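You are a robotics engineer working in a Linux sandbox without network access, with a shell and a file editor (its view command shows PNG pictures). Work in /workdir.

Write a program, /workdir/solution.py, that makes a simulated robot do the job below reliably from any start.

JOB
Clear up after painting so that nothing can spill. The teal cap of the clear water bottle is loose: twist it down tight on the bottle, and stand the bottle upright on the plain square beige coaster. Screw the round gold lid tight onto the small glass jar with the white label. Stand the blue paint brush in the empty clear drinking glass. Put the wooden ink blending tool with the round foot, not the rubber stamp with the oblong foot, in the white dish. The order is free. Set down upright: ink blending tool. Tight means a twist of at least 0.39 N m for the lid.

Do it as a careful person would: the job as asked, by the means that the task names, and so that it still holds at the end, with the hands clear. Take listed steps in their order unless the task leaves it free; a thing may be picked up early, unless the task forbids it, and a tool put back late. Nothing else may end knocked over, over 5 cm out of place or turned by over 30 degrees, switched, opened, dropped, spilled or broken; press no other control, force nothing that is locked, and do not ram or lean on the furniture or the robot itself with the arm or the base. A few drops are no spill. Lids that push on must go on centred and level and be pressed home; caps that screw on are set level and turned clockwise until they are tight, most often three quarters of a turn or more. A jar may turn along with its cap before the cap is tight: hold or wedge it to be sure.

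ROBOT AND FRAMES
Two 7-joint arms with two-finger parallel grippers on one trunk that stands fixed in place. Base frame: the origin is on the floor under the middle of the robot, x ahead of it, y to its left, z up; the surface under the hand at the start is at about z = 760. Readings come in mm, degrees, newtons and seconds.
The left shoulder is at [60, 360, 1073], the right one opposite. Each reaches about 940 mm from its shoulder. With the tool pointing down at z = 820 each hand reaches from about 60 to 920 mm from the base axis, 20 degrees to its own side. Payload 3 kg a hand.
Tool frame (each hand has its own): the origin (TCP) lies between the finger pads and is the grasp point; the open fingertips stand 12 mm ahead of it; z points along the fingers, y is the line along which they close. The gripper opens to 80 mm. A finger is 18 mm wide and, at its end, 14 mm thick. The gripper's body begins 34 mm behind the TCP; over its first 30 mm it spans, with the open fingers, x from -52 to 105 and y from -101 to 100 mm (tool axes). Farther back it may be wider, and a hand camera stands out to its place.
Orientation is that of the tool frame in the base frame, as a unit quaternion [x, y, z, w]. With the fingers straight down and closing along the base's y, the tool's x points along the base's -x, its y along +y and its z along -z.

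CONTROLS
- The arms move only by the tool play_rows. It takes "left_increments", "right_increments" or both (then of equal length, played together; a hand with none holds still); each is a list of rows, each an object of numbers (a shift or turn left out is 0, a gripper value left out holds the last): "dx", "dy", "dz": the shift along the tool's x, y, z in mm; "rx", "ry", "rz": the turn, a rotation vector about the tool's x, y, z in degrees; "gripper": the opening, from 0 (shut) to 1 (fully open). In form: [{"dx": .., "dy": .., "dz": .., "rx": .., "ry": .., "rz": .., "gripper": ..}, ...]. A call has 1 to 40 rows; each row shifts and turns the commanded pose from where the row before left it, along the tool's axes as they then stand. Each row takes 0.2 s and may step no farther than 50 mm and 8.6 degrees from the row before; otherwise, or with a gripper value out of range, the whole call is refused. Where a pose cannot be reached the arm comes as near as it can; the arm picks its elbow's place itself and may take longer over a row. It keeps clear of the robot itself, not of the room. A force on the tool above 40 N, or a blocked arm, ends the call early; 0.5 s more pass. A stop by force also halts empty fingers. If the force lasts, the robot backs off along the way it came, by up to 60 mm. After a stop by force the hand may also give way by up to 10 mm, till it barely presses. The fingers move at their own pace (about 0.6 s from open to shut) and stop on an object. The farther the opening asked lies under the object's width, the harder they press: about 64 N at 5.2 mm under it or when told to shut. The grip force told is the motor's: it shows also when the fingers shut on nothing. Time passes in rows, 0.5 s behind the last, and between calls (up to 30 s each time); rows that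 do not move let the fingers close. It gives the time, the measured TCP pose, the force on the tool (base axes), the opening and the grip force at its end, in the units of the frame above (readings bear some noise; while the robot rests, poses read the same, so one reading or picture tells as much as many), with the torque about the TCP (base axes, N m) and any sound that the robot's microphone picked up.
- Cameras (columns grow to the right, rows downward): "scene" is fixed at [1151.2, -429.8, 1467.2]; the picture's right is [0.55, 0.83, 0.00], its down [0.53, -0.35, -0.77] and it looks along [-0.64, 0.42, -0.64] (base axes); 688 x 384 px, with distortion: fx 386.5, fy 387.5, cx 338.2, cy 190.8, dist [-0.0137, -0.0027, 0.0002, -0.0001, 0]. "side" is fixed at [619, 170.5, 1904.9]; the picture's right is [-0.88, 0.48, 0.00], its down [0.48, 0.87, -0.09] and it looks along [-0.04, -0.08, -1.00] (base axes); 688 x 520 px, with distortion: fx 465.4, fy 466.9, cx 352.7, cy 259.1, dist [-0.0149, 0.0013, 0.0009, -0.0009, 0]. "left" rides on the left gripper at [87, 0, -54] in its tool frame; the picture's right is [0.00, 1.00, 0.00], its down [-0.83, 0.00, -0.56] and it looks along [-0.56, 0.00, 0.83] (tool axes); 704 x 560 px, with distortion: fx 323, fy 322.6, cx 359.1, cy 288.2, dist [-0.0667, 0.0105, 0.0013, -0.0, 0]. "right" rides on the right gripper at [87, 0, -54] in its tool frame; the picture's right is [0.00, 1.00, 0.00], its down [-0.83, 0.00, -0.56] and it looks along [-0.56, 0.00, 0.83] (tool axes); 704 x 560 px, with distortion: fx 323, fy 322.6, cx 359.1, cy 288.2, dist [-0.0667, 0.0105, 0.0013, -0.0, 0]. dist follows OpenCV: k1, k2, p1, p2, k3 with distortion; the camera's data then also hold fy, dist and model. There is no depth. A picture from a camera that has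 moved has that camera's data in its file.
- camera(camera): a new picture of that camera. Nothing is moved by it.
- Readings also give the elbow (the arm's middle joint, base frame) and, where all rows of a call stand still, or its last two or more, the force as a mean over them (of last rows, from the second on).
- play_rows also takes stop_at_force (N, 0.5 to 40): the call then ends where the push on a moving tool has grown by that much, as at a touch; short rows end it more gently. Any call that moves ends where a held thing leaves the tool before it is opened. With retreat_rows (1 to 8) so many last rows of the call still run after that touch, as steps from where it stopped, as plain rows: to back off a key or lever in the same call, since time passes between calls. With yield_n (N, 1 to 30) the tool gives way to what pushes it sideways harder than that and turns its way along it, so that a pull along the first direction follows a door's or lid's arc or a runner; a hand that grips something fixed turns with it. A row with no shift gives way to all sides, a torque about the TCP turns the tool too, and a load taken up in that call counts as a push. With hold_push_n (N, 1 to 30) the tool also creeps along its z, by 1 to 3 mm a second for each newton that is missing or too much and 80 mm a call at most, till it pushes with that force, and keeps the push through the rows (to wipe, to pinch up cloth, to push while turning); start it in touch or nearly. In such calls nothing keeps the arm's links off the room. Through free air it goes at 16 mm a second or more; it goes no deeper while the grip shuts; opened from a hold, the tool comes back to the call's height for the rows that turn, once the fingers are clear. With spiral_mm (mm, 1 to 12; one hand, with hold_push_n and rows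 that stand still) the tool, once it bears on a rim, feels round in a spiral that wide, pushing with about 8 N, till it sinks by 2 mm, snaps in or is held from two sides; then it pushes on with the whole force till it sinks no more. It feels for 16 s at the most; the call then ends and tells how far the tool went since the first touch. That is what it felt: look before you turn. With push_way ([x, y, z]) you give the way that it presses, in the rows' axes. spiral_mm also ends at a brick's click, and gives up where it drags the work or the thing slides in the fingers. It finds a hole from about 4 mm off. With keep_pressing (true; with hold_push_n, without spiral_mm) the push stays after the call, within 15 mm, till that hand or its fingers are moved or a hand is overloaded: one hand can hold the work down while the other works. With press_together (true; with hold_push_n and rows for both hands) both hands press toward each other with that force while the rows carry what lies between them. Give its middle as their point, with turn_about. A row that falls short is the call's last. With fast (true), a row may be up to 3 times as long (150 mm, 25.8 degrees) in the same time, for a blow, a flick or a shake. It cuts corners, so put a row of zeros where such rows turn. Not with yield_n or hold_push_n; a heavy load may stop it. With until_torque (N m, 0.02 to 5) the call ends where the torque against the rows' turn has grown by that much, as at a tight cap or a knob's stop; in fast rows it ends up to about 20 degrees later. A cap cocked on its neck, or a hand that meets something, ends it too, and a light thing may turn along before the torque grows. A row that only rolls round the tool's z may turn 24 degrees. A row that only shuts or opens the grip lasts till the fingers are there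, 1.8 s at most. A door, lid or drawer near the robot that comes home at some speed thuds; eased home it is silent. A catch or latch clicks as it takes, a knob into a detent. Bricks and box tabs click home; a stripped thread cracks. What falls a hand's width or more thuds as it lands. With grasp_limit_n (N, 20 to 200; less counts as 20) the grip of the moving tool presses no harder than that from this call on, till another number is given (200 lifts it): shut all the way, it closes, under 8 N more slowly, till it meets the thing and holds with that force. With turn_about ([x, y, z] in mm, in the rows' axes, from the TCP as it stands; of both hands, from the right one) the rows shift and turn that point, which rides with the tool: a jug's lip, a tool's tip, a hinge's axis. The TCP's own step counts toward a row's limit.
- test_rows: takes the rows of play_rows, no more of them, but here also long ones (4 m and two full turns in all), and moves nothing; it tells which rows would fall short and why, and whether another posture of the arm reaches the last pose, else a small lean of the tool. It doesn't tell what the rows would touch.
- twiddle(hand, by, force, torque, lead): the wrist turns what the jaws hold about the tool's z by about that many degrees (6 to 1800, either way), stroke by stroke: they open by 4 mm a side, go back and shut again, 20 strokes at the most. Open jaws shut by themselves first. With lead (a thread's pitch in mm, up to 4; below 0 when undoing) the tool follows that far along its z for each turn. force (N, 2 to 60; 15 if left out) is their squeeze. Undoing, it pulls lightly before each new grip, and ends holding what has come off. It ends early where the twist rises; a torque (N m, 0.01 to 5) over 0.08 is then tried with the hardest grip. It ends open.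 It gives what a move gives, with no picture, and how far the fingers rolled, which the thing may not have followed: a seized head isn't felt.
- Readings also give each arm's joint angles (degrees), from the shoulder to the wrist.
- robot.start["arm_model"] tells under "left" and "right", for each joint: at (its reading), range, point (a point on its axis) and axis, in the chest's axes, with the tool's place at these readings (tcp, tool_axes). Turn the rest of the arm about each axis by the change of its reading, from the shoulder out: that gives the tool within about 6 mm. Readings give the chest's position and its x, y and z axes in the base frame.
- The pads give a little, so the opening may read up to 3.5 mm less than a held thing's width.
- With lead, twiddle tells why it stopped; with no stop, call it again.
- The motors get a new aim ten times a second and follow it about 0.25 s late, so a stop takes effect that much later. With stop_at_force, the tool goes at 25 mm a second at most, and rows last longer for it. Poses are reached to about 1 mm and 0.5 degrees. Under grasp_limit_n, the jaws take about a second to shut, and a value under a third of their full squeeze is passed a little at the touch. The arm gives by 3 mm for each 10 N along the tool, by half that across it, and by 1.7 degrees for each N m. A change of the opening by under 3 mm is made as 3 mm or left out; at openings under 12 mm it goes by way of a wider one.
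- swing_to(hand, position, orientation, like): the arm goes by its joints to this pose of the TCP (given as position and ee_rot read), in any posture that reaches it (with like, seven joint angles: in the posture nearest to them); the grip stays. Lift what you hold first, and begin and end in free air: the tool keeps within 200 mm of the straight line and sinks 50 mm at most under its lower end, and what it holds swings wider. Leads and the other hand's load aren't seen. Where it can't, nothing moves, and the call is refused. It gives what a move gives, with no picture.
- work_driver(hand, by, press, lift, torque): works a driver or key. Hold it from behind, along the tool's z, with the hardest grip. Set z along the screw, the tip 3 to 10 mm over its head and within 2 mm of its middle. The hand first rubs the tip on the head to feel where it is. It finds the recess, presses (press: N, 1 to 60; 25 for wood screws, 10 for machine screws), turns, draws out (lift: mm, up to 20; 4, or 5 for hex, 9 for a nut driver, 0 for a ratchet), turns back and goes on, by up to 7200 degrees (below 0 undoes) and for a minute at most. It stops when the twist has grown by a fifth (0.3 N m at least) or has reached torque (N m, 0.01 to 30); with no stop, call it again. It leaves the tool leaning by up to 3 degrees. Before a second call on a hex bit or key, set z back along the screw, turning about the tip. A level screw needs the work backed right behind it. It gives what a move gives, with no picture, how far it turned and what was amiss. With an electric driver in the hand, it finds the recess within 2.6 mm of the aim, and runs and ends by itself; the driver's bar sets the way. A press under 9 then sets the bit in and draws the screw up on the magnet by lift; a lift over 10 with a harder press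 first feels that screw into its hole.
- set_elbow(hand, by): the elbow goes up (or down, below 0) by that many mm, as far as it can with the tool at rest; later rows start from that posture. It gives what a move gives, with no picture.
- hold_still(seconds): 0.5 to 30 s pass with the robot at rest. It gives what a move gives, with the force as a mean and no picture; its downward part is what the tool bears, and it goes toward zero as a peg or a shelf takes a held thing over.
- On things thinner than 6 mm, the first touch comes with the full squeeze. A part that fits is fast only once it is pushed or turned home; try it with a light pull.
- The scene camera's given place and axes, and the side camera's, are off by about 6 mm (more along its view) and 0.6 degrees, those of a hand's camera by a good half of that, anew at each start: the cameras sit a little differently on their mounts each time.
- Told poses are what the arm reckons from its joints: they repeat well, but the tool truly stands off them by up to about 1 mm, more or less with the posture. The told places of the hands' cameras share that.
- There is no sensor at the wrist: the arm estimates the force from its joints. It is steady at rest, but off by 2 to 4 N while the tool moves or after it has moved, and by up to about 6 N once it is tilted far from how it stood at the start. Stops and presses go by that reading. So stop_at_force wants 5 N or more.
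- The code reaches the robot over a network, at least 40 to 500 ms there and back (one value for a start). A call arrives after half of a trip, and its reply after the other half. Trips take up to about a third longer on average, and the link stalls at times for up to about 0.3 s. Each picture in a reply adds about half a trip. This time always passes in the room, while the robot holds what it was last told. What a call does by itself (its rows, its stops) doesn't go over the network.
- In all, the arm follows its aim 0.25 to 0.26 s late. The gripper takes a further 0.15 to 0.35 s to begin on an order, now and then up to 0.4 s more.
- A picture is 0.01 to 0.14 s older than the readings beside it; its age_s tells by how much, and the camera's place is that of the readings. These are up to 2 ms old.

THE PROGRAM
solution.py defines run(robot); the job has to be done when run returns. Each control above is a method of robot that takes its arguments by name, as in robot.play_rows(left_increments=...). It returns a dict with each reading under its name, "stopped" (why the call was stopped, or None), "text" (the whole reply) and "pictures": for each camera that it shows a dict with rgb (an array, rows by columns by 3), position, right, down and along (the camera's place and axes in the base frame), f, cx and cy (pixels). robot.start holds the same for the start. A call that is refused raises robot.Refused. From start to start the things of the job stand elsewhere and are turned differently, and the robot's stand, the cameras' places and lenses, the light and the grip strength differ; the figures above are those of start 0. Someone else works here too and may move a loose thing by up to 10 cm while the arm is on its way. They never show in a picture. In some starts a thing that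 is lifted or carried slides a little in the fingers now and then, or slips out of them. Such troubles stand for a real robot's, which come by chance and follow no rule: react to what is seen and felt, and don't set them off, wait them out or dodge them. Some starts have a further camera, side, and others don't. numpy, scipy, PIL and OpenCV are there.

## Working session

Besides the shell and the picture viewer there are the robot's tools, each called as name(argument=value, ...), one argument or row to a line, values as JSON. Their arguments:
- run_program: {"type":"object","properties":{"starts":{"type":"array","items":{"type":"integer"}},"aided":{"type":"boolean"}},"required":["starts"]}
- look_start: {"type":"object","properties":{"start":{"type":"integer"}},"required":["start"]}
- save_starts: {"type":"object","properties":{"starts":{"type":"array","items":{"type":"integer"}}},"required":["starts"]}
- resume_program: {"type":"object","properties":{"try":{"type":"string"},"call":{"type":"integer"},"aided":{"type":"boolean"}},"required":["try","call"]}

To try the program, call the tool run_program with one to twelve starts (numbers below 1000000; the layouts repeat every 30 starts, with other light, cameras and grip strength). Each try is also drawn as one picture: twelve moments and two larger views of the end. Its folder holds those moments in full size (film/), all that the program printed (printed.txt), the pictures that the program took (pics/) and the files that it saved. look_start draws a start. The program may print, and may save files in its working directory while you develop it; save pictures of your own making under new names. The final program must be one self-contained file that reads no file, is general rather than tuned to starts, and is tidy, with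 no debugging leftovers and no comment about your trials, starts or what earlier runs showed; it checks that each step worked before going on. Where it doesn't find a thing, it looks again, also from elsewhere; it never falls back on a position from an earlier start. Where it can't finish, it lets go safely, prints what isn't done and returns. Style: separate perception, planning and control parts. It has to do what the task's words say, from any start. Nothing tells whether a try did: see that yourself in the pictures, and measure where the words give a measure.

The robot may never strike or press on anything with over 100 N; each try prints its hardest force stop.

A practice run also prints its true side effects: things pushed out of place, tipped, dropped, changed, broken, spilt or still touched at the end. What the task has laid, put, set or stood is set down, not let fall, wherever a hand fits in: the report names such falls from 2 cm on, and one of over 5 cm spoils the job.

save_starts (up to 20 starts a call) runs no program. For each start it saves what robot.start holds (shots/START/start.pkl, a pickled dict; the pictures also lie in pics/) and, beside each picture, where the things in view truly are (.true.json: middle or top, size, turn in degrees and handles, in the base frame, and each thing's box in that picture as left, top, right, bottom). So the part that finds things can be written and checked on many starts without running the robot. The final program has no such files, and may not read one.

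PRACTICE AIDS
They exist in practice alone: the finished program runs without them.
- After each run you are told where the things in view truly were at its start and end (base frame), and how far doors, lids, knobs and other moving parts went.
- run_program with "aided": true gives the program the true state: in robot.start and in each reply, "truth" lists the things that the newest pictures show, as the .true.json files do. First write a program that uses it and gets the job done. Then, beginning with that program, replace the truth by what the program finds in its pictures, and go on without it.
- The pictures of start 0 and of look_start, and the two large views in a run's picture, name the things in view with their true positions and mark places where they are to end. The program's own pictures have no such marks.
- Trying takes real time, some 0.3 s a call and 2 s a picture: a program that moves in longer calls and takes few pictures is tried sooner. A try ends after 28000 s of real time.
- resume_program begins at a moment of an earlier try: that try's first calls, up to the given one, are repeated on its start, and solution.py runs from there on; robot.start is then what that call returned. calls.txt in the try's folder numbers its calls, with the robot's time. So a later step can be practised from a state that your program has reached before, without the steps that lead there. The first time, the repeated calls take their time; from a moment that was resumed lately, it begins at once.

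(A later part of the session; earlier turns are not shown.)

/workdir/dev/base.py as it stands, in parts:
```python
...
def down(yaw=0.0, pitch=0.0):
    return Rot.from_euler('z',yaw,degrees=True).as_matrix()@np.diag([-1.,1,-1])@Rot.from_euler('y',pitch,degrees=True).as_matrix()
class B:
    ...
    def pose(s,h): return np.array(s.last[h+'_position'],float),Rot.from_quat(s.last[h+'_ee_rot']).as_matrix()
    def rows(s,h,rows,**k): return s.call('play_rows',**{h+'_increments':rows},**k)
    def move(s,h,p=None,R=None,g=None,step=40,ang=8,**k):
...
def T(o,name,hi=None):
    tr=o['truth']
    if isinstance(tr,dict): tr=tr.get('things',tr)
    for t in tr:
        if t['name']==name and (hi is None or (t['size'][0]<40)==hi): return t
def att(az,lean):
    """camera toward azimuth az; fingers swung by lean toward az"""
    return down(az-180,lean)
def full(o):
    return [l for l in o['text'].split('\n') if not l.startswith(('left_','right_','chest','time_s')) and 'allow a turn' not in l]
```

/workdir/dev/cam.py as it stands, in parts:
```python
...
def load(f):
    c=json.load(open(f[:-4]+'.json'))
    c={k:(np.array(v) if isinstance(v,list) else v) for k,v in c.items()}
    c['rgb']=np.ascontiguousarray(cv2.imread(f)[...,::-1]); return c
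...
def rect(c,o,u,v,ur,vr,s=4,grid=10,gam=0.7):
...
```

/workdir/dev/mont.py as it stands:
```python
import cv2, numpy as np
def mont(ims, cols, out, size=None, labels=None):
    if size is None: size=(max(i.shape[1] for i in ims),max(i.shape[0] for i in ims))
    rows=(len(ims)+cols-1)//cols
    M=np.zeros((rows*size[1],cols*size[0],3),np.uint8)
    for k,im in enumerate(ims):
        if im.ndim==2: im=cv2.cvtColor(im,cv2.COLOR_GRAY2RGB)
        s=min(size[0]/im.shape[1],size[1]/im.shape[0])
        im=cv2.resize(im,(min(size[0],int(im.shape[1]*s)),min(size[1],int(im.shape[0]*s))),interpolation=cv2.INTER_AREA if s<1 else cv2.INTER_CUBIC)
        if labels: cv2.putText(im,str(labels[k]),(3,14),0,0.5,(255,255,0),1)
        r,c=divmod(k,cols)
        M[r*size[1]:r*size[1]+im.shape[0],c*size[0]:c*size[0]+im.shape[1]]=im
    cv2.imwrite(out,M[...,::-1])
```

run_program(
  starts=[1,2,3,5,7,9,12,13,15,19,20,24],
  aided=true,
)

```text
start 1: the program ran to its end; ended at 14 s after 12 calls; force stops 0; side effects: none; picture: runs/005_start1/film.png
truly, at the start (base frame, mm): water bottle middle [481.0, 31.0, 844.0], turned -88.0 degrees; chipboard blank middle [522.0, 123.0, 762.0], turned -84.0 degrees; clip jar middle [483.0, -287.0, 804.0], turned 141.0 degrees; paint brush middle [650.0, -334.0, 764.0], turned -87.0 degrees; water jar top [639.0, 127.0, 769.0], turned 122.0 degrees; ink blending tool middle [599.0, -123.0, 795.0], turned 47.0 degrees; sponge dish middle [514.0, 264.0, 776.0], turned -94.0 degrees; lid middle [481.0, 31.0, 926.0], turned -88.0 degrees; lid middle [570.0, -220.0, 767.0], turned -90.0 degrees; brush water glass middle [639.0, 127.0, 810.0], turned 122.0 degrees; ink pad lid middle [790.0, 110.0, 776.0], turned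 -90.0 degrees; ink pad lid middle [790.0, 220.0, 776.0], turned -90.0 degrees; ink pad middle [790.0, 110.0, 768.0], turned -90.0 degrees; ink pad middle [790.0, 220.0, 768.0], turned -90.0 degrees; rubber stamp middle [790.0, 10.0, 792.0], turned -90.0 degrees
truly, at the end (base frame, mm): water bottle middle [481.0, 31.0, 844.0], turned -88.0 degrees; chipboard blank middle [522.0, 123.0, 762.0], turned -84.0 degrees; clip jar middle [483.0, -287.0, 804.0], turned 141.0 degrees; paint brush middle [650.0, -334.0, 764.0], turned -87.0 degrees; water jar top [639.0, 127.0, 769.0], turned 122.0 degrees; ink blending tool middle [599.0, -123.0, 795.0], turned 47.0 degrees; sponge dish middle [514.0, 264.0, 776.0], turned -94.0 degrees; lid middle [481.0, 31.0, 926.0], turned -88.0 degrees; brush water glass middle [639.0, 127.0, 810.0], turned 122.0 degrees; sponge middle [745.0, 395.0, 776.0]; rubber stamp middle [790.0, 10.0, 792.0], turned -90.0 degrees; label print button middle [862.0, 490.0, 822.0], slid to -0.0 (shut 0.0, open 2.0); lid middle [570.0, -220.0, 767.0], turned -90.0 degrees; ink pad lid middle [790.0, 110.0, 776.0], turned -90.0 degrees; ink pad middle [790.0, 110.0, 768.0], turned -90.0 degrees; label printer middle [868.0, 490.0, 790.0], turned -90.0 degrees
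truly, parts that move: label print button slides from 0 (shut) to 2 (open) mm: -0 at the start, -0 to -0 on the way, -0 at the end

start 2: the program ran to its end; ended at 10 s after 12 calls; force stops 0; side effects: none; picture: runs/005_start2/film.png
truly, at the start (base frame, mm): water bottle middle [676.0, -165.0, 844.0], turned 106.0 degrees; chipboard blank middle [494.0, 129.0, 762.0], turned 119.0 degrees; clip jar middle [547.0, -2.0, 804.0], turned -123.0 degrees; paint brush middle [651.0, -356.0, 764.0], turned -47.0 degrees; water jar top [602.0, 123.0, 769.0], turned -74.0 degrees; ink blending tool middle [513.0, -213.0, 795.0], turned 2.0 degrees; sponge dish middle [552.0, 339.0, 776.0], turned 65.0 degrees; lid middle [676.0, -165.0, 926.0], turned 106.0 degrees; lid middle [570.0, -220.0, 767.0], turned -90.0 degrees; brush water glass middle [602.0, 123.0, 810.0], turned -74.0 degrees; ink pad lid middle [790.0, 220.0, 776.0], turned -90.0 degrees; ink pad lid middle [790.0, 110.0, 776.0], turned -90.0 degrees; ink pad middle [790.0, 220.0, 768.0], turned -90.0 degrees; ink pad middle [790.0, 110.0, 768.0], turned -90.0 degrees; rubber stamp middle [790.0, 10.0, 792.0], turned -90.0 degrees; sponge middle [745.0, 395.0, 776.0]
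truly, at the end (base frame, mm): water bottle middle [676.0, -165.0, 844.0], turned 106.0 degrees; chipboard blank middle [494.0, 129.0, 762.0], turned 119.0 degrees; clip jar middle [547.0, -2.0, 804.0], turned -123.0 degrees; paint brush middle [651.0, -356.0, 764.0], turned -47.0 degrees; water jar top [602.0, 123.0, 769.0], turned -74.0 degrees; ink blending tool middle [513.0, -213.0, 795.0], turned 2.0 degrees; sponge dish middle [552.0, 339.0, 776.0], turned 65.0 degrees; lid middle [676.0, -165.0, 926.0], turned 106.0 degrees; brush water glass middle [602.0, 123.0, 810.0], turned -74.0 degrees; sponge middle [745.0, 395.0, 776.0]; rubber stamp middle [790.0, 10.0, 792.0], turned -90.0 degrees; label print button middle [862.0, 490.0, 822.0], slid to -0.0 (shut 0.0, open 2.0); lid middle [570.0, -220.0, 767.0], turned -90.0 degrees; ink pad lid middle [790.0, 110.0, 776.0], turned -90.0 degrees; ink pad middle [790.0, 110.0, 768.0], turned -90.0 degrees; label printer middle [868.0, 490.0, 790.0], turned -90.0 degrees
truly, parts that move: label print button slides from 0 (shut) to 2 (open) mm: -0 at the start, -0 to -0 on the way, -0 at the end

start 3: the program ran to its end; ended at 12 s after 12 calls; force stops 0; side effects: none; picture: runs/005_start3/film.png
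truly, at the start (base frame, mm): water bottle middle [641.0, -21.0, 844.0], turned -68.0 degrees; chipboard blank middle [451.0, 62.0, 762.0], turned 26.0 degrees; clip jar middle [612.0, -242.0, 804.0], turned -101.0 degrees; paint brush middle [728.0, -113.0, 764.0], turned 176.0 degrees; water jar top [597.0, 91.0, 769.0], turned 36.0 degrees; ink blending tool middle [565.0, -153.0, 795.0], turned -84.0 degrees; sponge dish middle [543.0, 246.0, 776.0], turned -39.0 degrees; lid middle [641.0, -21.0, 926.0], turned -68.0 degrees; lid middle [520.0, -270.0, 767.0], turned -90.0 degrees; brush water glass middle [597.0, 91.0, 810.0], turned 36.0 degrees; ink pad lid middle [740.0, 170.0, 776.0], turned -90.0 degrees; ink pad middle [740.0, 170.0, 768.0], turned -90.0 degrees; sponge middle [695.0, 345.0, 776.0]; ink pad lid middle [740.0, 60.0, 776.0], turned -90.0 degrees; ink pad middle [740.0, 60.0, 768.0], turned -90.0 degrees; rubber stamp middle [740.0, -40.0, 792.0], turned -90.0 degrees
truly, at the end (base frame, mm): water bottle middle [641.0, -21.0, 844.0], turned -68.0 degrees; chipboard blank middle [451.0, 62.0, 762.0], turned 26.0 degrees; clip jar middle [612.0, -242.0, 804.0], turned -101.0 degrees; paint brush middle [728.0, -113.0, 764.0], turned 176.0 degrees; water jar top [597.0, 91.0, 769.0], turned 36.0 degrees; ink blending tool middle [565.0, -153.0, 795.0], turned -84.0 degrees; sponge dish middle [543.0, 246.0, 776.0], turned -39.0 degrees; lid middle [641.0, -21.0, 926.0], turned -68.0 degrees; brush water glass middle [597.0, 91.0, 810.0], turned 36.0 degrees; label print button middle [812.0, 440.0, 822.0], slid to -0.0 (shut 0.0, open 2.0); rubber stamp middle [740.0, -40.0, 792.0], turned -90.0 degrees; spray bottle trigger middle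 [975.0, 476.0, 985.0], turned to -0.0 degrees (shut 0.0, open 20.0); sponge middle [695.0, 345.0, 776.0]; ink pad lid middle [740.0, 60.0, 776.0], turned -90.0 degrees; ink pad middle [740.0, 60.0, 768.0], turned -90.0 degrees; label printer middle [818.0, 440.0, 790.0], turned -90.0 degrees
truly, parts that move: label print button slides from 0 (shut) to 2 (open) mm: -0 at the start, -0 to -0 on the way, -0 at the end; spray bottle trigger turns from 0 (shut) to 20 (open) degrees: -0 at the start, -0 to -0 on the way, -0 at the end

start 5: the program ran to its end; ended at 12 s after 12 calls; force stops 0; side effects: none; picture: runs/005_start5/film.png
truly, at the start (base frame, mm): water bottle middle [684.0, -122.0, 844.0], turned 49.0 degrees; chipboard blank middle [564.0, 305.0, 762.0], turned -163.0 degrees; clip jar middle [642.0, -23.0, 804.0], turned -151.0 degrees; paint brush middle [648.0, -360.0, 764.0], turned -31.0 degrees; water jar top [607.0, 85.0, 769.0], turned 80.0 degrees; ink blending tool middle [592.0, -253.0, 795.0], turned 70.0 degrees; sponge dish middle [438.0, 396.0, 776.0], turned -85.0 degrees; lid middle [684.0, -122.0, 926.0], turned 49.0 degrees; brush water glass middle [607.0, 85.0, 810.0], turned 80.0 degrees; lid middle [520.0, -220.0, 767.0], turned -90.0 degrees; ink pad lid middle [740.0, 220.0, 776.0], turned -90.0 degrees; ink pad middle [740.0, 220.0, 768.0], turned -90.0 degrees; ink pad lid middle [740.0, 110.0, 776.0], turned -90.0 degrees; sponge middle [695.0, 395.0, 776.0]; ink pad middle [740.0, 110.0, 768.0], turned -90.0 degrees; chipboard divider middle [815.0, -244.0, 761.0], turned -90.0 degrees
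truly, at the end (base frame, mm): water bottle middle [684.0, -122.0, 844.0], turned 49.0 degrees; chipboard blank middle [564.0, 305.0, 762.0], turned -163.0 degrees; clip jar middle [642.0, -23.0, 804.0], turned -151.0 degrees; paint brush middle [648.0, -360.0, 764.0], turned -31.0 degrees; water jar top [607.0, 85.0, 769.0], turned 80.0 degrees; ink blending tool middle [592.0, -253.0, 795.0], turned 70.0 degrees; sponge dish middle [438.0, 396.0, 776.0], turned -85.0 degrees; lid middle [684.0, -122.0, 926.0], turned 49.0 degrees; brush water glass middle [607.0, 85.0, 810.0], turned 80.0 degrees; label print button middle [812.0, 490.0, 822.0], slid to -0.0 (shut 0.0, open 2.0); sponge middle [695.0, 395.0, 776.0]; rubber stamp middle [740.0, 10.0, 792.0], turned -90.0 degrees; spray bottle trigger middle [975.0, 527.0, 985.0], turned to -0.0 degrees (shut 0.0, open 20.0); ink pad lid middle [740.0, 110.0, 776.0], turned -90.0 degrees; label printer middle [818.0, 490.0, 790.0], turned -90.0 degrees; ink pad middle [740.0, 110.0, 768.0], turned -90.0 degrees
truly, parts that move: label print button slides from 0 (shut) to 2 (open) mm: -0 at the start, -0 to -0 on the way, -0 at the end; spray bottle trigger turns from 0 (shut) to 20 (open) degrees: -0 at the start, -0 to -0 on the way, -0 at the end

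start 7: the program ran to its end; ended at 15 s after 12 calls; force stops 0; side effects: none; picture: runs/005_start7/film.png
truly, at the start (base frame, mm): water bottle middle [530.0, 82.0, 844.0], turned -173.0 degrees; chipboard blank middle [483.0, 318.0, 762.0], turned -57.0 degrees; clip jar middle [583.0, -26.0, 804.0], turned -151.0 degrees; paint brush middle [555.0, -300.0, 764.0], turned -55.0 degrees; water jar top [653.0, 225.0, 769.0], turned -102.0 degrees; ink blending tool middle [423.0, 13.0, 795.0], turned -12.0 degrees; sponge dish middle [506.0, 489.0, 776.0], turned -40.0 degrees; brush water glass middle [653.0, 225.0, 810.0], turned -102.0 degrees; sponge middle [695.0, 445.0, 776.0]; lid middle [530.0, 82.0, 926.0], turned -173.0 degrees; lid middle [520.0, -170.0, 767.0], turned -90.0 degrees; ink pad lid middle [740.0, 270.0, 776.0], turned -90.0 degrees; ink pad middle [740.0, 270.0, 768.0], turned -90.0 degrees; label print button middle [812.0, 540.0, 822.0], slid to -0.0 (shut 0.0, open 2.0); ink pad lid middle [740.0, 160.0, 776.0], turned -90.0 degrees; ink pad middle [740.0, 160.0, 768.0], turned -90.0 degrees
truly, at the end (base frame, mm): water bottle middle [530.0, 82.0, 844.0], turned -173.0 degrees; chipboard blank middle [483.0, 318.0, 762.0], turned -57.0 degrees; clip jar middle [583.0, -26.0, 804.0], turned -151.0 degrees; paint brush middle [555.0, -300.0, 764.0], turned -55.0 degrees; water jar top [653.0, 225.0, 769.0], turned -102.0 degrees; ink blending tool middle [423.0, 13.0, 795.0], turned -12.0 degrees; sponge dish middle [506.0, 489.0, 776.0], turned -40.0 degrees; lid middle [530.0, 82.0, 926.0], turned -173.0 degrees; sponge middle [695.0, 445.0, 776.0]; label print button middle [812.0, 540.0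, 822.0], slid to -0.0 (shut 0.0, open 2.0); rubber stamp middle [740.0, 60.0, 792.0], turned -90.0 degrees; lid middle [520.0, -170.0, 767.0], turned -90.0 degrees; brush water glass middle [653.0, 225.0, 810.0], turned -102.0 degrees; label printer middle [818.0, 540.0, 790.0], turned -90.0 degrees; chipboard divider middle [815.0, -84.0, 761.0], turned -88.0 degrees; ink pad lid middle [740.0, 270.0, 776.0], turned -90.0 degrees
truly, parts that move: label print button slides from 0 (shut) to 2 (open) mm: -0 at the start, -0 to -0 on the way, -0 at the end

start 9: the program ran to its end; ended at 10 s after 12 calls; force stops 0; side effects: none; picture: runs/005_start9/film.png
truly, at the start (base frame, mm): water bottle middle [710.0, -126.0, 844.0], turned -51.0 degrees; chipboard blank middle [501.0, -9.0, 762.0], turned 177.0 degrees; clip jar middle [734.0, -275.0, 804.0], turned -6.0 degrees; paint brush middle [581.0, -419.0, 764.0], turned 25.0 degrees; water jar top [632.0, 78.0, 769.0], turned 38.0 degrees; ink blending tool middle [522.0, 81.0, 795.0], turned 113.0 degrees; sponge dish middle [605.0, 248.0, 776.0], turned 118.0 degrees; lid middle [710.0, -126.0, 926.0], turned -51.0 degrees; lid middle [570.0, -270.0, 767.0], turned -90.0 degrees; brush water glass middle [632.0, 78.0, 810.0], turned 38.0 degrees
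truly, at the end (base frame, mm): water bottle middle [710.0, -126.0, 844.0], turned -51.0 degrees; chipboard blank middle [501.0, -9.0, 762.0], turned 177.0 degrees; clip jar middle [734.0, -275.0, 804.0], turned -6.0 degrees; paint brush middle [581.0, -419.0, 764.0], turned 25.0 degrees; water jar top [632.0, 78.0, 769.0], turned 38.0 degrees; ink blending tool middle [522.0, 81.0, 795.0], turned 113.0 degrees; sponge dish middle [605.0, 248.0, 776.0], turned 118.0 degrees; lid middle [710.0, -126.0, 926.0], turned -51.0 degrees; brush water glass middle [632.0, 78.0, 810.0], turned 38.0 degrees; rubber stamp middle [790.0, -40.0, 792.0], turned -90.0 degrees; label print button middle [862.0, 440.0, 822.0], slid to -0.0 (shut 0.0, open 2.0); sponge middle [745.0, 345.0, 776.0]; ink pad lid middle [790.0, 60.0, 776.0], turned -90.0 degrees; ink pad middle [790.0, 60.0, 768.0], turned -90.0 degrees; spray bottle trigger middle [1025.0, 477.0, 985.0], turned to -0.0 degrees (shut 0.0, open 20.0); label printer middle [868.0, 440.0, 790.0], turned -90.0 degrees
truly, parts that move: label print button slides from 0 (shut) to 2 (open) mm: -0 at the start, -0 to -0 on the way, -0 at the end; spray bottle trigger turns from 0 (shut) to 20 (open) degrees: -0 at the start, -0 to -0 on the way, -0 at the end

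start 12: the program ran to its end; ended at 13 s after 12 calls; force stops 0; side effects: none; picture: runs/005_start12/film.png
truly, at the start (base frame, mm): water bottle middle [783.0, -87.0, 844.0], turned -179.0 degrees; chipboard blank middle [613.0, 47.0, 762.0], turned -167.0 degrees; clip jar middle [643.0, -295.0, 804.0], turned 8.0 degrees; paint brush middle [772.0, -326.0, 764.0], turned 90.0 degrees; water jar top [728.0, 115.0, 769.0], turned -62.0 degrees; ink blending tool middle [784.0, 7.0, 795.0], turned 30.0 degrees; sponge dish middle [638.0, 255.0, 776.0], turned -116.0 degrees; brush water glass middle [728.0, 115.0, 810.0], turned -62.0 degrees; lid middle [783.0, -87.0, 926.0], turned -179.0 degrees; lid middle [620.0, -220.0, 767.0], turned -90.0 degrees; ink pad lid middle [840.0, 110.0, 776.0], turned -90.0 degrees; ink pad middle [840.0, 110.0, 768.0], turned -90.0 degrees; ink pad lid middle [840.0, 220.0, 776.0], turned -90.0 degrees; rubber stamp middle [840.0, 10.0, 792.0], turned -90.0 degrees
truly, at the end (base frame, mm): water bottle middle [783.0, -87.0, 844.0], turned -179.0 degrees; chipboard blank middle [613.0, 47.0, 762.0], turned -167.0 degrees; clip jar middle [643.0, -295.0, 804.0], turned 8.0 degrees; paint brush middle [772.0, -326.0, 764.0], turned 90.0 degrees; water jar top [728.0, 115.0, 769.0], turned -62.0 degrees; ink blending tool middle [784.0, 7.0, 795.0], turned 30.0 degrees; sponge dish middle [638.0, 255.0, 776.0], turned -116.0 degrees; lid middle [783.0, -87.0, 926.0], turned -179.0 degrees; brush water glass middle [728.0, 115.0, 810.0], turned -62.0 degrees; sponge middle [795.0, 395.0, 776.0]; lid middle [620.0, -220.0, 767.0], turned -90.0 degrees; rubber stamp middle [840.0, 10.0, 792.0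], turned -90.0 degrees; label print button middle [912.0, 490.0, 822.0], slid to -0.0 (shut 0.0, open 2.0); ink pad lid middle [840.0, 110.0, 776.0], turned -90.0 degrees; ink pad middle [840.0, 110.0, 768.0], turned -90.0 degrees
truly, parts that move: label print button slides from 0 (shut) to 2 (open) mm: -0 at the start, -0 to -0 on the way, -0 at the end

start 13: the program ran to its end; ended at 11 s after 12 calls; force stops 0; side effects: none; picture: runs/005_start13/film.png
truly, at the start (base frame, mm): water bottle middle [714.0, -182.0, 844.0], turned 7.0 degrees; chipboard blank middle [623.0, -62.0, 762.0], turned -52.0 degrees; clip jar middle [510.0, -36.0, 804.0], turned -157.0 degrees; paint brush middle [699.0, -384.0, 764.0], turned -33.0 degrees; water jar top [601.0, 42.0, 769.0], turned -2.0 degrees; ink blending tool middle [738.0, -42.0, 795.0], turned -63.0 degrees; sponge dish middle [546.0, 369.0, 776.0], turned 54.0 degrees; lid middle [714.0, -182.0, 926.0], turned 7.0 degrees; brush water glass middle [601.0, 42.0, 810.0], turned -2.0 degrees; lid middle [570.0, -270.0, 767.0], turned -90.0 degrees; ink pad lid middle [790.0, 170.0, 776.0], turned -90.0 degrees; ink pad middle [790.0, 170.0, 768.0], turned -90.0 degrees; ink pad lid middle [790.0, 60.0, 776.0], turned -90.0 degrees; ink pad middle [790.0, 60.0, 768.0], turned -90.0 degrees; sponge middle [745.0, 345.0, 776.0]; rubber stamp middle [790.0, -40.0, 792.0], turned -90.0 degrees
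truly, at the end (base frame, mm): water bottle middle [714.0, -182.0, 844.0], turned 7.0 degrees; chipboard blank middle [623.0, -62.0, 762.0], turned -52.0 degrees; clip jar middle [510.0, -36.0, 804.0], turned -157.0 degrees; paint brush middle [699.0, -384.0, 764.0], turned -33.0 degrees; water jar top [601.0, 42.0, 769.0], turned -2.0 degrees; ink blending tool middle [738.0, -42.0, 795.0], turned -63.0 degrees; sponge dish middle [546.0, 369.0, 776.0], turned 54.0 degrees; lid middle [714.0, -182.0, 926.0], turned 7.0 degrees; brush water glass middle [601.0, 42.0, 810.0], turned -2.0 degrees; rubber stamp middle [790.0, -40.0, 792.0], turned -90.0 degrees; label print button middle [862.0, 440.0, 822.0], slid to -0.0 (shut 0.0, open 2.0); sponge middle [745.0, 345.0, 776.0]; ink pad lid middle [790.0, 60.0, 776.0], turned -90.0 degrees; ink pad middle [790.0, 60.0, 768.0], turned -90.0 degrees; spray bottle trigger middle [1025.0, 476.0, 985.0], turned to -0.0 degrees (shut 0.0, open 20.0); label printer middle [868.0, 440.0, 790.0], turned -90.0 degrees
truly, parts that move: label print button slides from 0 (shut) to 2 (open) mm: -0 at the start, -0 to -0 on the way, -0 at the end; spray bottle trigger turns from 0 (shut) to 20 (open) degrees: -0 at the start, -0 to -0 on the way, -0 at the end

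start 15: the program ran to its end; ended at 10 s after 12 calls; force stops 0; side effects: none; picture: runs/005_start15/film.png
truly, at the start (base frame, mm): water bottle middle [617.0, 62.0, 844.0], turned 46.0 degrees; chipboard blank middle [435.0, 212.0, 762.0], turned 1.0 degrees; clip jar middle [643.0, -223.0, 804.0], turned -176.0 degrees; paint brush middle [784.0, -12.0, 764.0], turned 5.0 degrees; water jar top [621.0, 230.0, 769.0], turned -77.0 degrees; ink blending tool middle [519.0, 103.0, 795.0], turned 180.0 degrees; sponge dish middle [492.0, 564.0, 776.0], turned -99.0 degrees; lid middle [520.0, -170.0, 767.0], turned -90.0 degrees; lid middle [617.0, 62.0, 926.0], turned 46.0 degrees; brush water glass middle [621.0, 230.0, 810.0], turned -77.0 degrees; ink pad lid middle [740.0, 270.0, 776.0], turned -90.0 degrees; ink pad middle [740.0, 270.0, 768.0], turned -90.0 degrees; ink pad lid middle [740.0, 160.0, 776.0], turned -90.0 degrees; sponge middle [695.0, 445.0, 776.0]; ink pad middle [740.0, 160.0, 768.0], turned -90.0 degrees; rubber stamp middle [740.0, 60.0, 792.0], turned -90.0 degrees
truly, at the end (base frame, mm): water bottle middle [617.0, 62.0, 844.0], turned 46.0 degrees; chipboard blank middle [435.0, 212.0, 762.0], turned 1.0 degrees; clip jar middle [643.0, -223.0, 804.0], turned -176.0 degrees; paint brush middle [784.0, -12.0, 764.0], turned 5.0 degrees; water jar top [621.0, 230.0, 769.0], turned -77.0 degrees; ink blending tool middle [519.0, 103.0, 795.0], turned 180.0 degrees; sponge dish middle [492.0, 564.0, 776.0], turned -99.0 degrees; lid middle [617.0, 62.0, 926.0], turned 46.0 degrees; sponge middle [695.0, 445.0, 776.0]; label print button middle [812.0, 540.0, 822.0], slid to -0.0 (shut 0.0, open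 2.0); rubber stamp middle [740.0, 60.0, 792.0], turned -90.0 degrees; lid middle [520.0, -170.0, 767.0], turned -90.0 degrees; brush water glass middle [621.0, 230.0, 810.0], turned -77.0 degrees; label printer middle [818.0, 540.0, 790.0], turned -90.0 degrees; chipboard divider middle [815.0, -84.0, 761.0], turned -88.0 degrees; ink pad lid middle [740.0, 270.0, 776.0], turned -90.0 degrees
truly, parts that move: label print button slides from 0 (shut) to 2 (open) mm: -0 at the start, -0 to -0 on the way, -0 at the end

start 19: the program ran to its end; ended at 12 s after 12 calls; force stops 0; side effects: none; picture: runs/005_start19/film.png
truly, at the start (base frame, mm): water bottle middle [730.0, 7.0, 844.0], turned -59.0 degrees; chipboard blank middle [578.0, 31.0, 762.0], turned 26.0 degrees; clip jar middle [538.0, -264.0, 804.0], turned -118.0 degrees; paint brush middle [748.0, -319.0, 764.0], turned 108.0 degrees; water jar top [709.0, -118.0, 769.0], turned -80.0 degrees; ink blending tool middle [574.0, -54.0, 795.0], turned 5.0 degrees; sponge dish middle [661.0, 473.0, 776.0], turned -170.0 degrees; lid middle [730.0, 7.0, 926.0], turned -59.0 degrees; ink pad lid middle [840.0, 170.0, 776.0], turned -90.0 degrees; ink pad middle [840.0, 170.0, 768.0], turned -90.0 degrees; ink pad lid middle [840.0, 60.0, 776.0], turned -90.0 degrees; ink pad middle [840.0, 60.0, 768.0], turned -90.0 degrees; lid middle [620.0, -270.0, 767.0], turned -90.0 degrees; sponge middle [795.0, 345.0, 776.0]; brush water glass middle [709.0, -118.0, 810.0], turned -80.0 degrees; rubber stamp middle [840.0, -40.0, 792.0], turned -90.0 degrees
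truly, at the end (base frame, mm): water bottle middle [730.0, 7.0, 844.0], turned -59.0 degrees; chipboard blank middle [578.0, 31.0, 762.0], turned 26.0 degrees; clip jar middle [538.0, -264.0, 804.0], turned -118.0 degrees; paint brush middle [748.0, -319.0, 764.0], turned 108.0 degrees; water jar top [709.0, -118.0, 769.0], turned -80.0 degrees; ink blending tool middle [574.0, -54.0, 795.0], turned 5.0 degrees; sponge dish middle [661.0, 473.0, 776.0], turned -170.0 degrees; lid middle [730.0, 7.0, 926.0], turned -59.0 degrees; brush water glass middle [709.0, -118.0, 810.0], turned -80.0 degrees; sponge middle [795.0, 345.0, 776.0]; rubber stamp middle [840.0, -40.0, 792.0], turned -90.0 degrees; label print button middle [912.0, 440.0, 822.0], slid to -0.0 (shut 0.0, open 2.0); ink pad lid middle [840.0, 60.0, 776.0], turned -90.0 degrees; lid middle [620.0, -270.0, 767.0], turned -90.0 degrees; ink pad middle [840.0, 60.0, 768.0], turned -90.0 degrees
truly, parts that move: label print button slides from 0 (shut) to 2 (open) mm: -0 at the start, -0 to -0 on the way, -0 at the end

start 20: the program ran to its end; ended at 11 s after 12 calls; force stops 0; side effects: none; picture: runs/005_start20/film.png
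truly, at the start (base frame, mm): water bottle middle [662.0, 6.0, 844.0], turned -16.0 degrees; chipboard blank middle [589.0, 190.0, 762.0], turned -8.0 degrees; clip jar middle [575.0, -352.0, 804.0], turned 16.0 degrees; paint brush middle [711.0, -302.0, 764.0], turned -117.0 degrees; water jar top [744.0, 190.0, 769.0], turned -46.0 degrees; ink blending tool middle [713.0, -141.0, 795.0], turned -82.0 degrees; sponge dish middle [617.0, 352.0, 776.0], turned -106.0 degrees; lid middle [662.0, 6.0, 926.0], turned -16.0 degrees; brush water glass middle [744.0, 190.0, 810.0], turned -46.0 degrees; sponge middle [795.0, 345.0, 776.0]; ink pad lid middle [840.0, 170.0, 776.0], turned -90.0 degrees; ink pad middle [840.0, 170.0, 768.0], turned -90.0 degrees; lid middle [620.0, -270.0, 767.0], turned -90.0 degrees; ink pad lid middle [840.0, 60.0, 776.0], turned -90.0 degrees; ink pad middle [840.0, 60.0, 768.0], turned -90.0 degrees
truly, at the end (base frame, mm): water bottle middle [662.0, 6.0, 844.0], turned -16.0 degrees; chipboard blank middle [589.0, 190.0, 762.0], turned -8.0 degrees; clip jar middle [575.0, -352.0, 804.0], turned 16.0 degrees; paint brush middle [711.0, -302.0, 764.0], turned -117.0 degrees; water jar top [744.0, 190.0, 769.0], turned -46.0 degrees; ink blending tool middle [713.0, -141.0, 795.0], turned -82.0 degrees; sponge dish middle [617.0, 352.0, 776.0], turned -106.0 degrees; lid middle [662.0, 6.0, 926.0], turned -16.0 degrees; sponge middle [795.0, 345.0, 776.0]; rubber stamp middle [840.0, -40.0, 792.0], turned -90.0 degrees; brush water glass middle [744.0, 190.0, 810.0], turned -46.0 degrees; label print button middle [912.0, 440.0, 822.0], slid to -0.0 (shut 0.0, open 2.0); ink pad lid middle [840.0, 60.0, 776.0], turned -90.0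 degrees; lid middle [620.0, -270.0, 767.0], turned -90.0 degrees; ink pad middle [840.0, 60.0, 768.0], turned -90.0 degrees
truly, parts that move: label print button slides from 0 (shut) to 2 (open) mm: -0 at the start, -0 to -0 on the way, -0 at the end

start 24: the program ran to its end; ended at 14 s after 12 calls; force stops 0; side effects: none; picture: runs/005_start24/film.png
truly, at the start (base frame, mm): water bottle middle [646.0, -54.0, 844.0], turned 21.0 degrees; chipboard blank middle [550.0, 95.0, 762.0], turned -73.0 degrees; clip jar middle [750.0, -224.0, 804.0], turned 111.0 degrees; paint brush middle [726.0, -420.0, 764.0], turned -178.0 degrees; water jar top [753.0, 167.0, 769.0], turned 174.0 degrees; ink blending tool middle [540.0, -340.0, 795.0], turned 20.0 degrees; sponge dish middle [624.0, 226.0, 776.0], turned 170.0 degrees; lid middle [646.0, -54.0, 926.0], turned 20.0 degrees; brush water glass middle [753.0, 167.0, 810.0], turned 174.0 degrees; ink pad lid middle [840.0, 170.0, 776.0], turned -90.0 degrees; ink pad middle [840.0, 170.0, 768.0], turned -90.0 degrees; sponge middle [795.0, 345.0, 776.0]; ink pad lid middle [840.0, 60.0, 776.0], turned -90.0 degrees; ink pad middle [840.0, 60.0, 768.0], turned -90.0 degrees; lid middle [620.0, -270.0, 767.0], turned -90.0 degrees; rubber stamp middle [840.0, -40.0, 792.0], turned -90.0 degrees
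truly, at the end (base frame, mm): water bottle middle [646.0, -54.0, 844.0], turned 21.0 degrees; chipboard blank middle [550.0, 95.0, 762.0], turned -73.0 degrees; clip jar middle [750.0, -224.0, 804.0], turned 111.0 degrees; paint brush middle [726.0, -420.0, 764.0], turned -178.0 degrees; water jar top [753.0, 167.0, 769.0], turned 174.0 degrees; ink blending tool middle [540.0, -340.0, 795.0], turned 20.0 degrees; sponge dish middle [624.0, 226.0, 776.0], turned 170.0 degrees; lid middle [646.0, -54.0, 926.0], turned 20.0 degrees; sponge middle [795.0, 345.0, 776.0]; rubber stamp middle [840.0, -40.0, 792.0], turned -90.0 degrees; brush water glass middle [753.0, 167.0, 810.0], turned 174.0 degrees; label print button middle [912.0, 440.0, 822.0], slid to -0.0 (shut 0.0, open 2.0); ink pad lid middle [840.0, 60.0, 776.0], turned -90.0 degrees; lid middle [620.0, -270.0, 767.0], turned -90.0 degrees; ink pad middle [840.0, 60.0, 768.0], turned -90.0 degrees
truly, parts that move: label print button slides from 0 (shut) to 2 (open) mm: -0 at the start, -0 to -0 on the way, -0 at the end
```

```bash
cd /workdir; python3 -c "
import sys,glob; sys.path.insert(0,'dev')
from mont import *; from cam import *
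fs=[f for f in sorted(glob.glob('runs/005_start3/pics/*.png')) if '000_' not in f]
mont([load(f)['rgb'] for f in fs],3,'pics/m1.png',(600,477))
ims=[]
for s in (1,2,3,5,7,9,12,13,15,19,20,24):
    fs=[f for f in sorted(glob.glob(f'runs/005_start{s}/pics/*.png')) if '000_' not in f]
    A=np.array([rect(load(f),[0,0,760],[0,-1,0],[1,0,0],(-700,650),(340,1000),0.5,0,1) for f in fs]).astype('f')
    A[A.sum(-1)==0]=np.nan
    ims.append(np.nan_to_num(np.nanmedian(A,0)*1.4).clip(0,255).astype('uint8'))
mont(ims,3,'pics/m2.png',None,(1,2,3,5,7,9,12,13,15,19,20,24))
" 2>/dev/null
```

```text
(no output)
```

View /workdir/pics/m1.png

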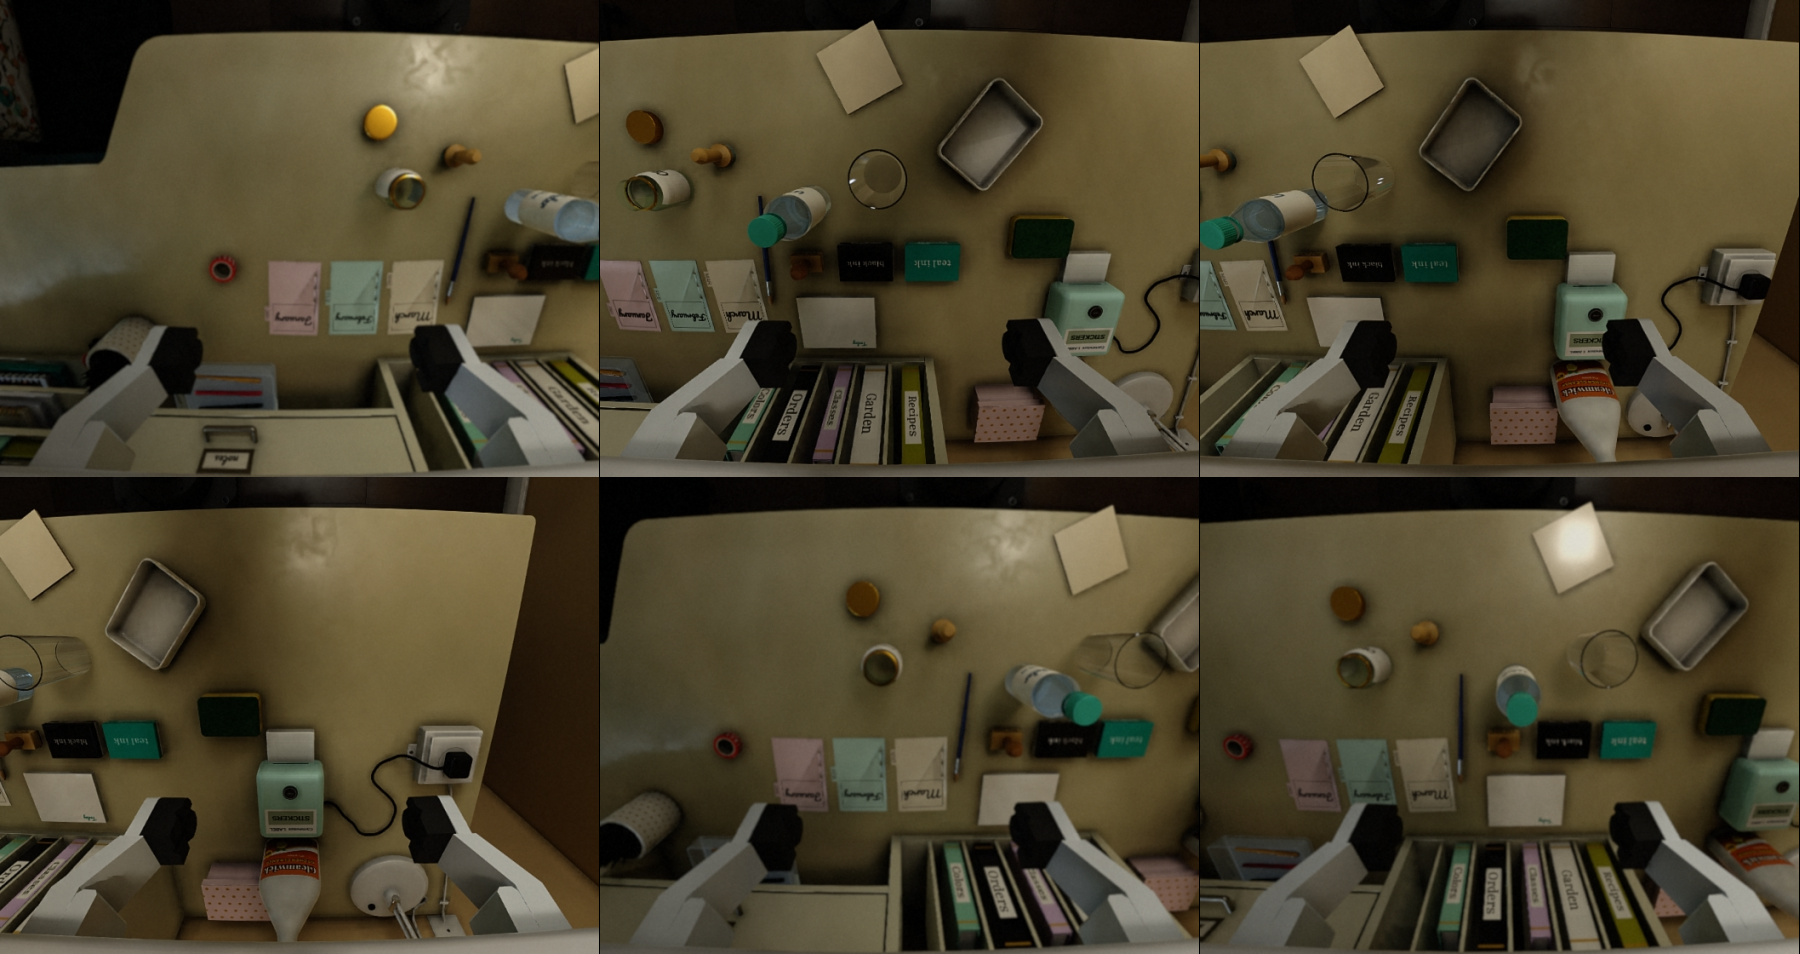

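View /workdir/pics/m2.png

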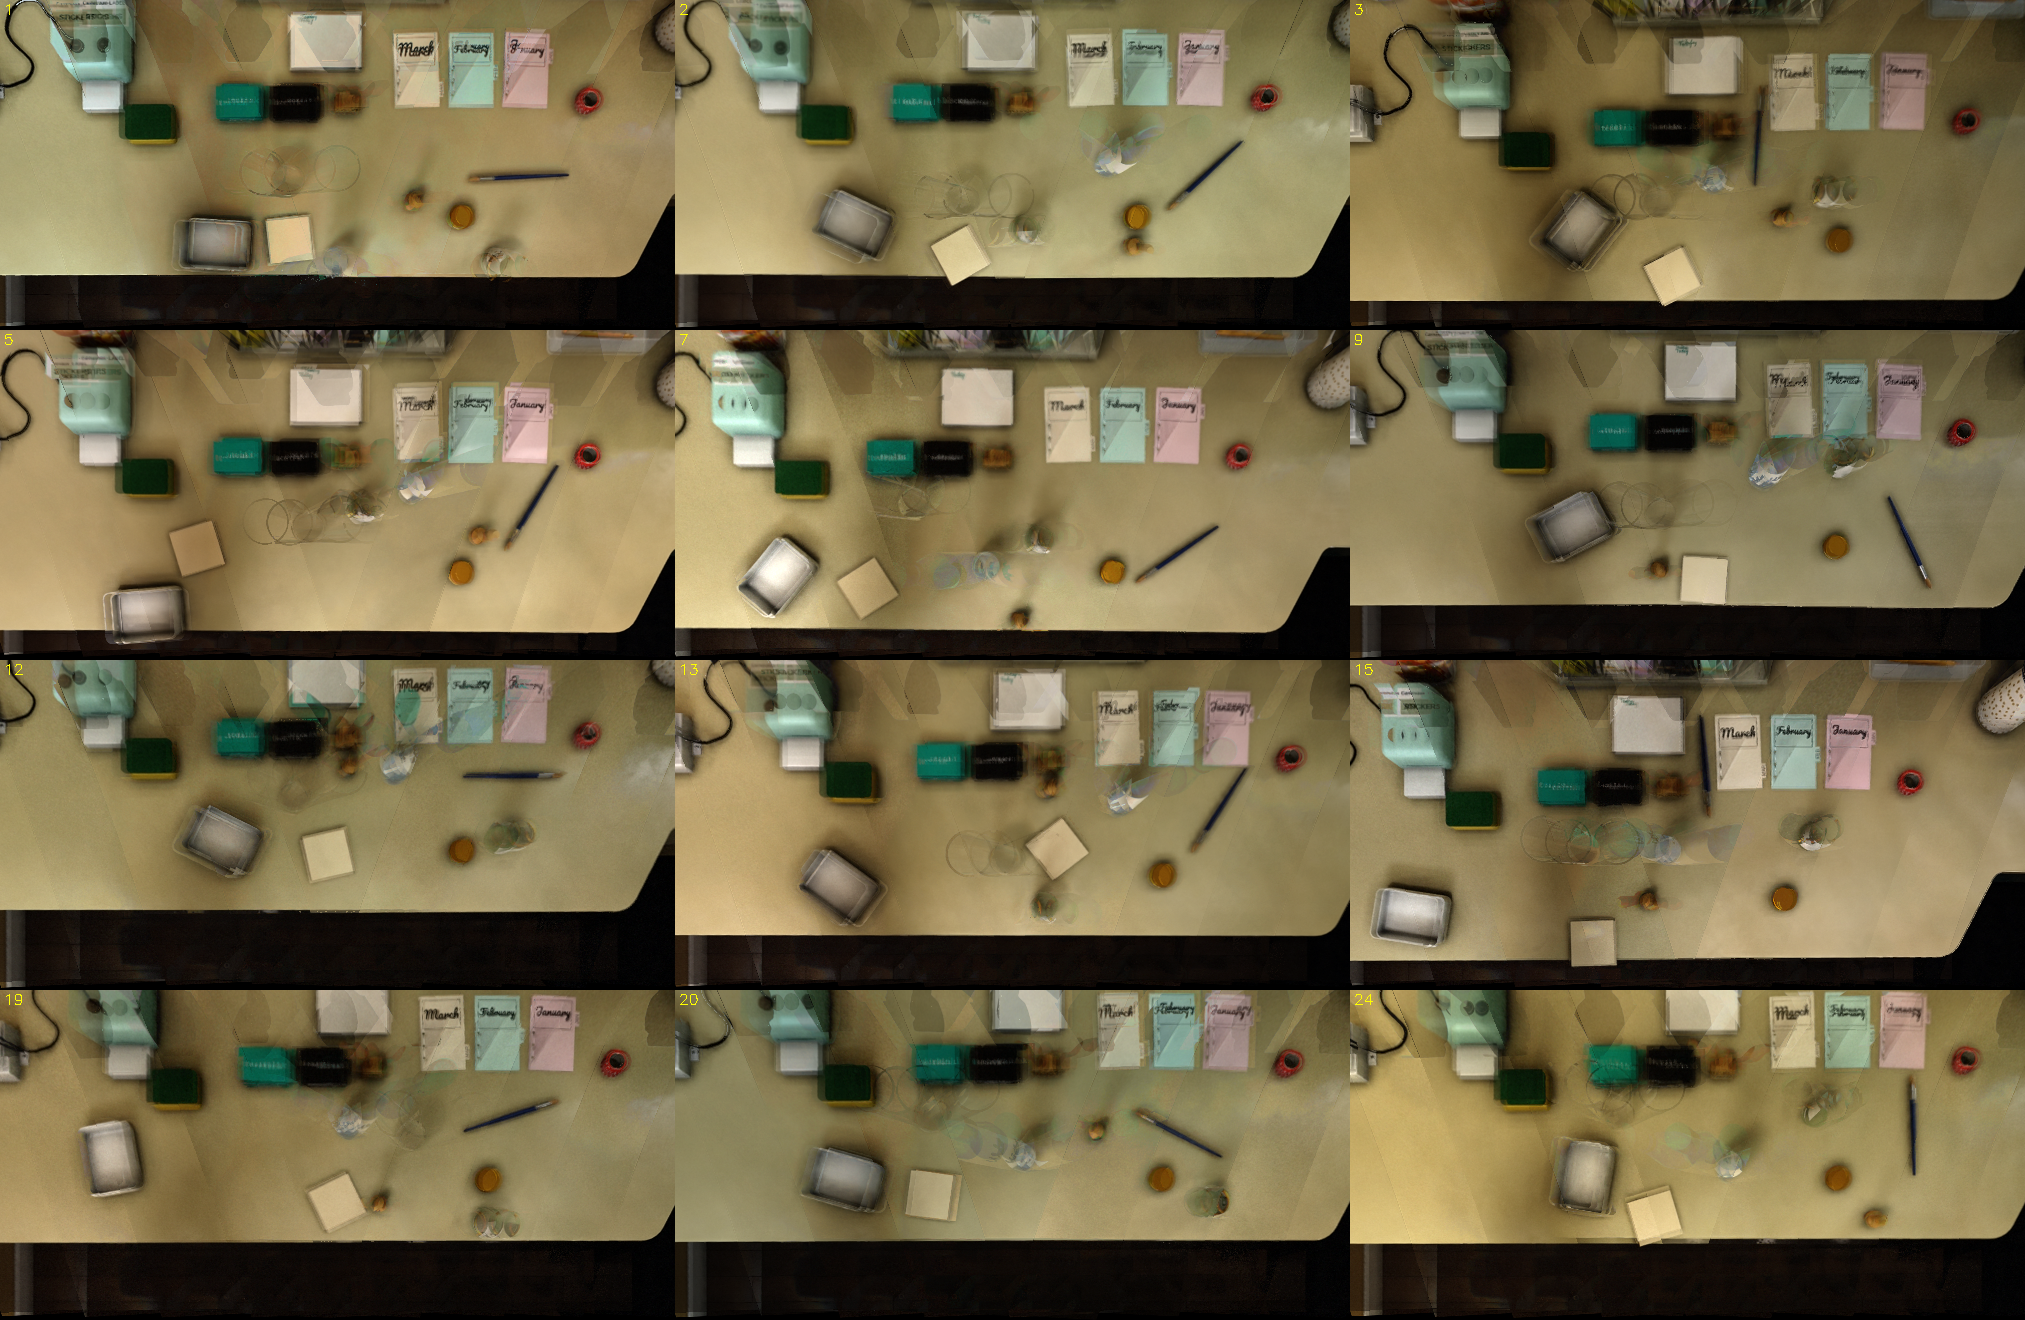

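```bash
cd /workdir && cat dev/base.py - > solution.py <<'E'
def run(robot):
    b=B(robot); s=robot.start
    cap=np.array(T(s,'lid',True)['centre']); lid=np.array(T(s,'lid',False)['centre']); jar=np.array(T(s,'clip jar')['centre'])
    def S(h,tag,hi):
        o=b.last; p,R=b.pose(h); yaw=np.degrees(np.arctan2(-R[0,1],R[1,1]))
        a,c=T(o,'lid',hi),T(o,'water bottle' if hi else 'clip jar')
        f=lambda t: t and (t['centre'],t['yaw'],t['tilt'])
        print(tag,p,'%.1f'%yaw,o[h+'_ft_force'],o[h+'_wrist_torque'][2],o['right_wrist_torque'][2],o[h+'_opening'],f(a),f(c),a and c and (a['yaw']-c['yaw'])%360,[x[:90] for x in full(o)])
    def go(h,p,R=None,g=None):
        b.move(h,p,R,g); b.move(h,p,R,g)
    h='right'
    b.move(h,lid+[0,0,100],down(0))
    go(h,lid+[0,0,10])
    b.rows(h,[{'gripper':0}],grasp_limit_n=60)
    b.move(h,lid+[0,0,150]); b.move(h,[*jar[:2],900],down(150))
    go(h,[*jar[:2],875],down(150))
    b.move(h,[*jar[:2],840],step=2,stop_at_force=6); S(h,'touch',False)
    b.rows(h,[{'rz':8}]*30,hold_push_n=8); S(h,'turned',False)
    b.rows(h,[{}]*3); S(h,'still',False)
    b.rows(h,[{'dz':-1}]); S(h,'up1',False)
    b.rows(h,[{'gripper':0.8}]); S(h,'open',False)
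    b.rows(h,[{'rz':-24}]*5); S(h,'roll',False)
    b.rows(h,[{}]*3); S(h,'still',False)
    jar[:2]=b.pose(h)[0][:2]
    b.rows(h,[{'dz':-40}]*4); S(h,'up',False)
    def tighten(c,zh,zt,hi):
        b.move('right',[c[0],c[1]-130,1020],att(90,0)); b.move('right',[c[0],c[1]-70,1020],att(90,85))
        go('right',[c[0],c[1]-70,zh],att(90,85),1); go('right',[c[0],c[1]-3,zh],att(90,85)); S('right','at',hi)
        b.rows('right',[{'gripper':0}],grasp_limit_n=40); S('right','hold',hi)
        b.move('left',[c[0],c[1]+80,1050],att(90,-30)); go('left',[c[0],c[1]+25,zt+45],att(90,-30),0.8); S('left','hover',hi)
        robot.camera(camera='left');robot.camera(camera='right')
        for k in range(4):
            go('left',[c[0],c[1],zt],att(90,-30)); go('left',[c[0],c[1],zt],att(120,-30)); S('left','at',hi)
            b.rows('left',[{'gripper':0}],grasp_limit_n=200); S('left','grip',hi)
            ax=att(120,-30).T@[0,0,-1.]
            for i in range(12):
                b.rows('left',[dict(zip(('rx','ry','rz'),map(float,ax*2.5)))]*2+[{}]*4); S('left','tw',hi)
                if b.last['stopped'] or b.last['left_wrist_torque'][2]>2.5: break
            done=b.last['stopped'] or b.last['left_wrist_torque'][2]>1
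            if k==0: robot.camera(camera='scene')
            b.rows('left',[{'gripper':0.8}]); S('left','open',hi)
            if done: break
        go('left',[c[0],c[1],zt],att(90,-30)); b.rows('left',[{'dz':-40}]*3); b.move('left',[550,250,1100],down(0))
        b.rows('right',[{'gripper':1}]); b.rows('right',[{'dz':-30}]*2); S('right','off',hi)
        b.move('right',[c[0],c[1]-70,1020]); b.move('right',[c[0],c[1]-70,1020],att(90,0));b.move('right',[c[0],c[1]-70,1020],att(180,0))
    tighten(jar,813,850,False)
    b.move(h,cap+[0,0,70],down(150)); go(h,cap+[0,0,4],down(150),0.6)
    b.rows(h,[{'gripper':0}],grasp_limit_n=60); S(h,'grip',True)
    b.rows(h,[{'rz':8}]*20,hold_push_n=12); S(h,'turned',True)
    b.rows(h,[{}]*3); S(h,'still',True)
    b.rows(h,[{'gripper':0.8}]); S(h,'open',True)
    cap[:2]=b.pose(h)[0][:2]
    b.rows(h,[{'dz':-40}]*2); S(h,'up',True)
    tighten(cap,850,929,True)
E
```

```text
(no output)
```

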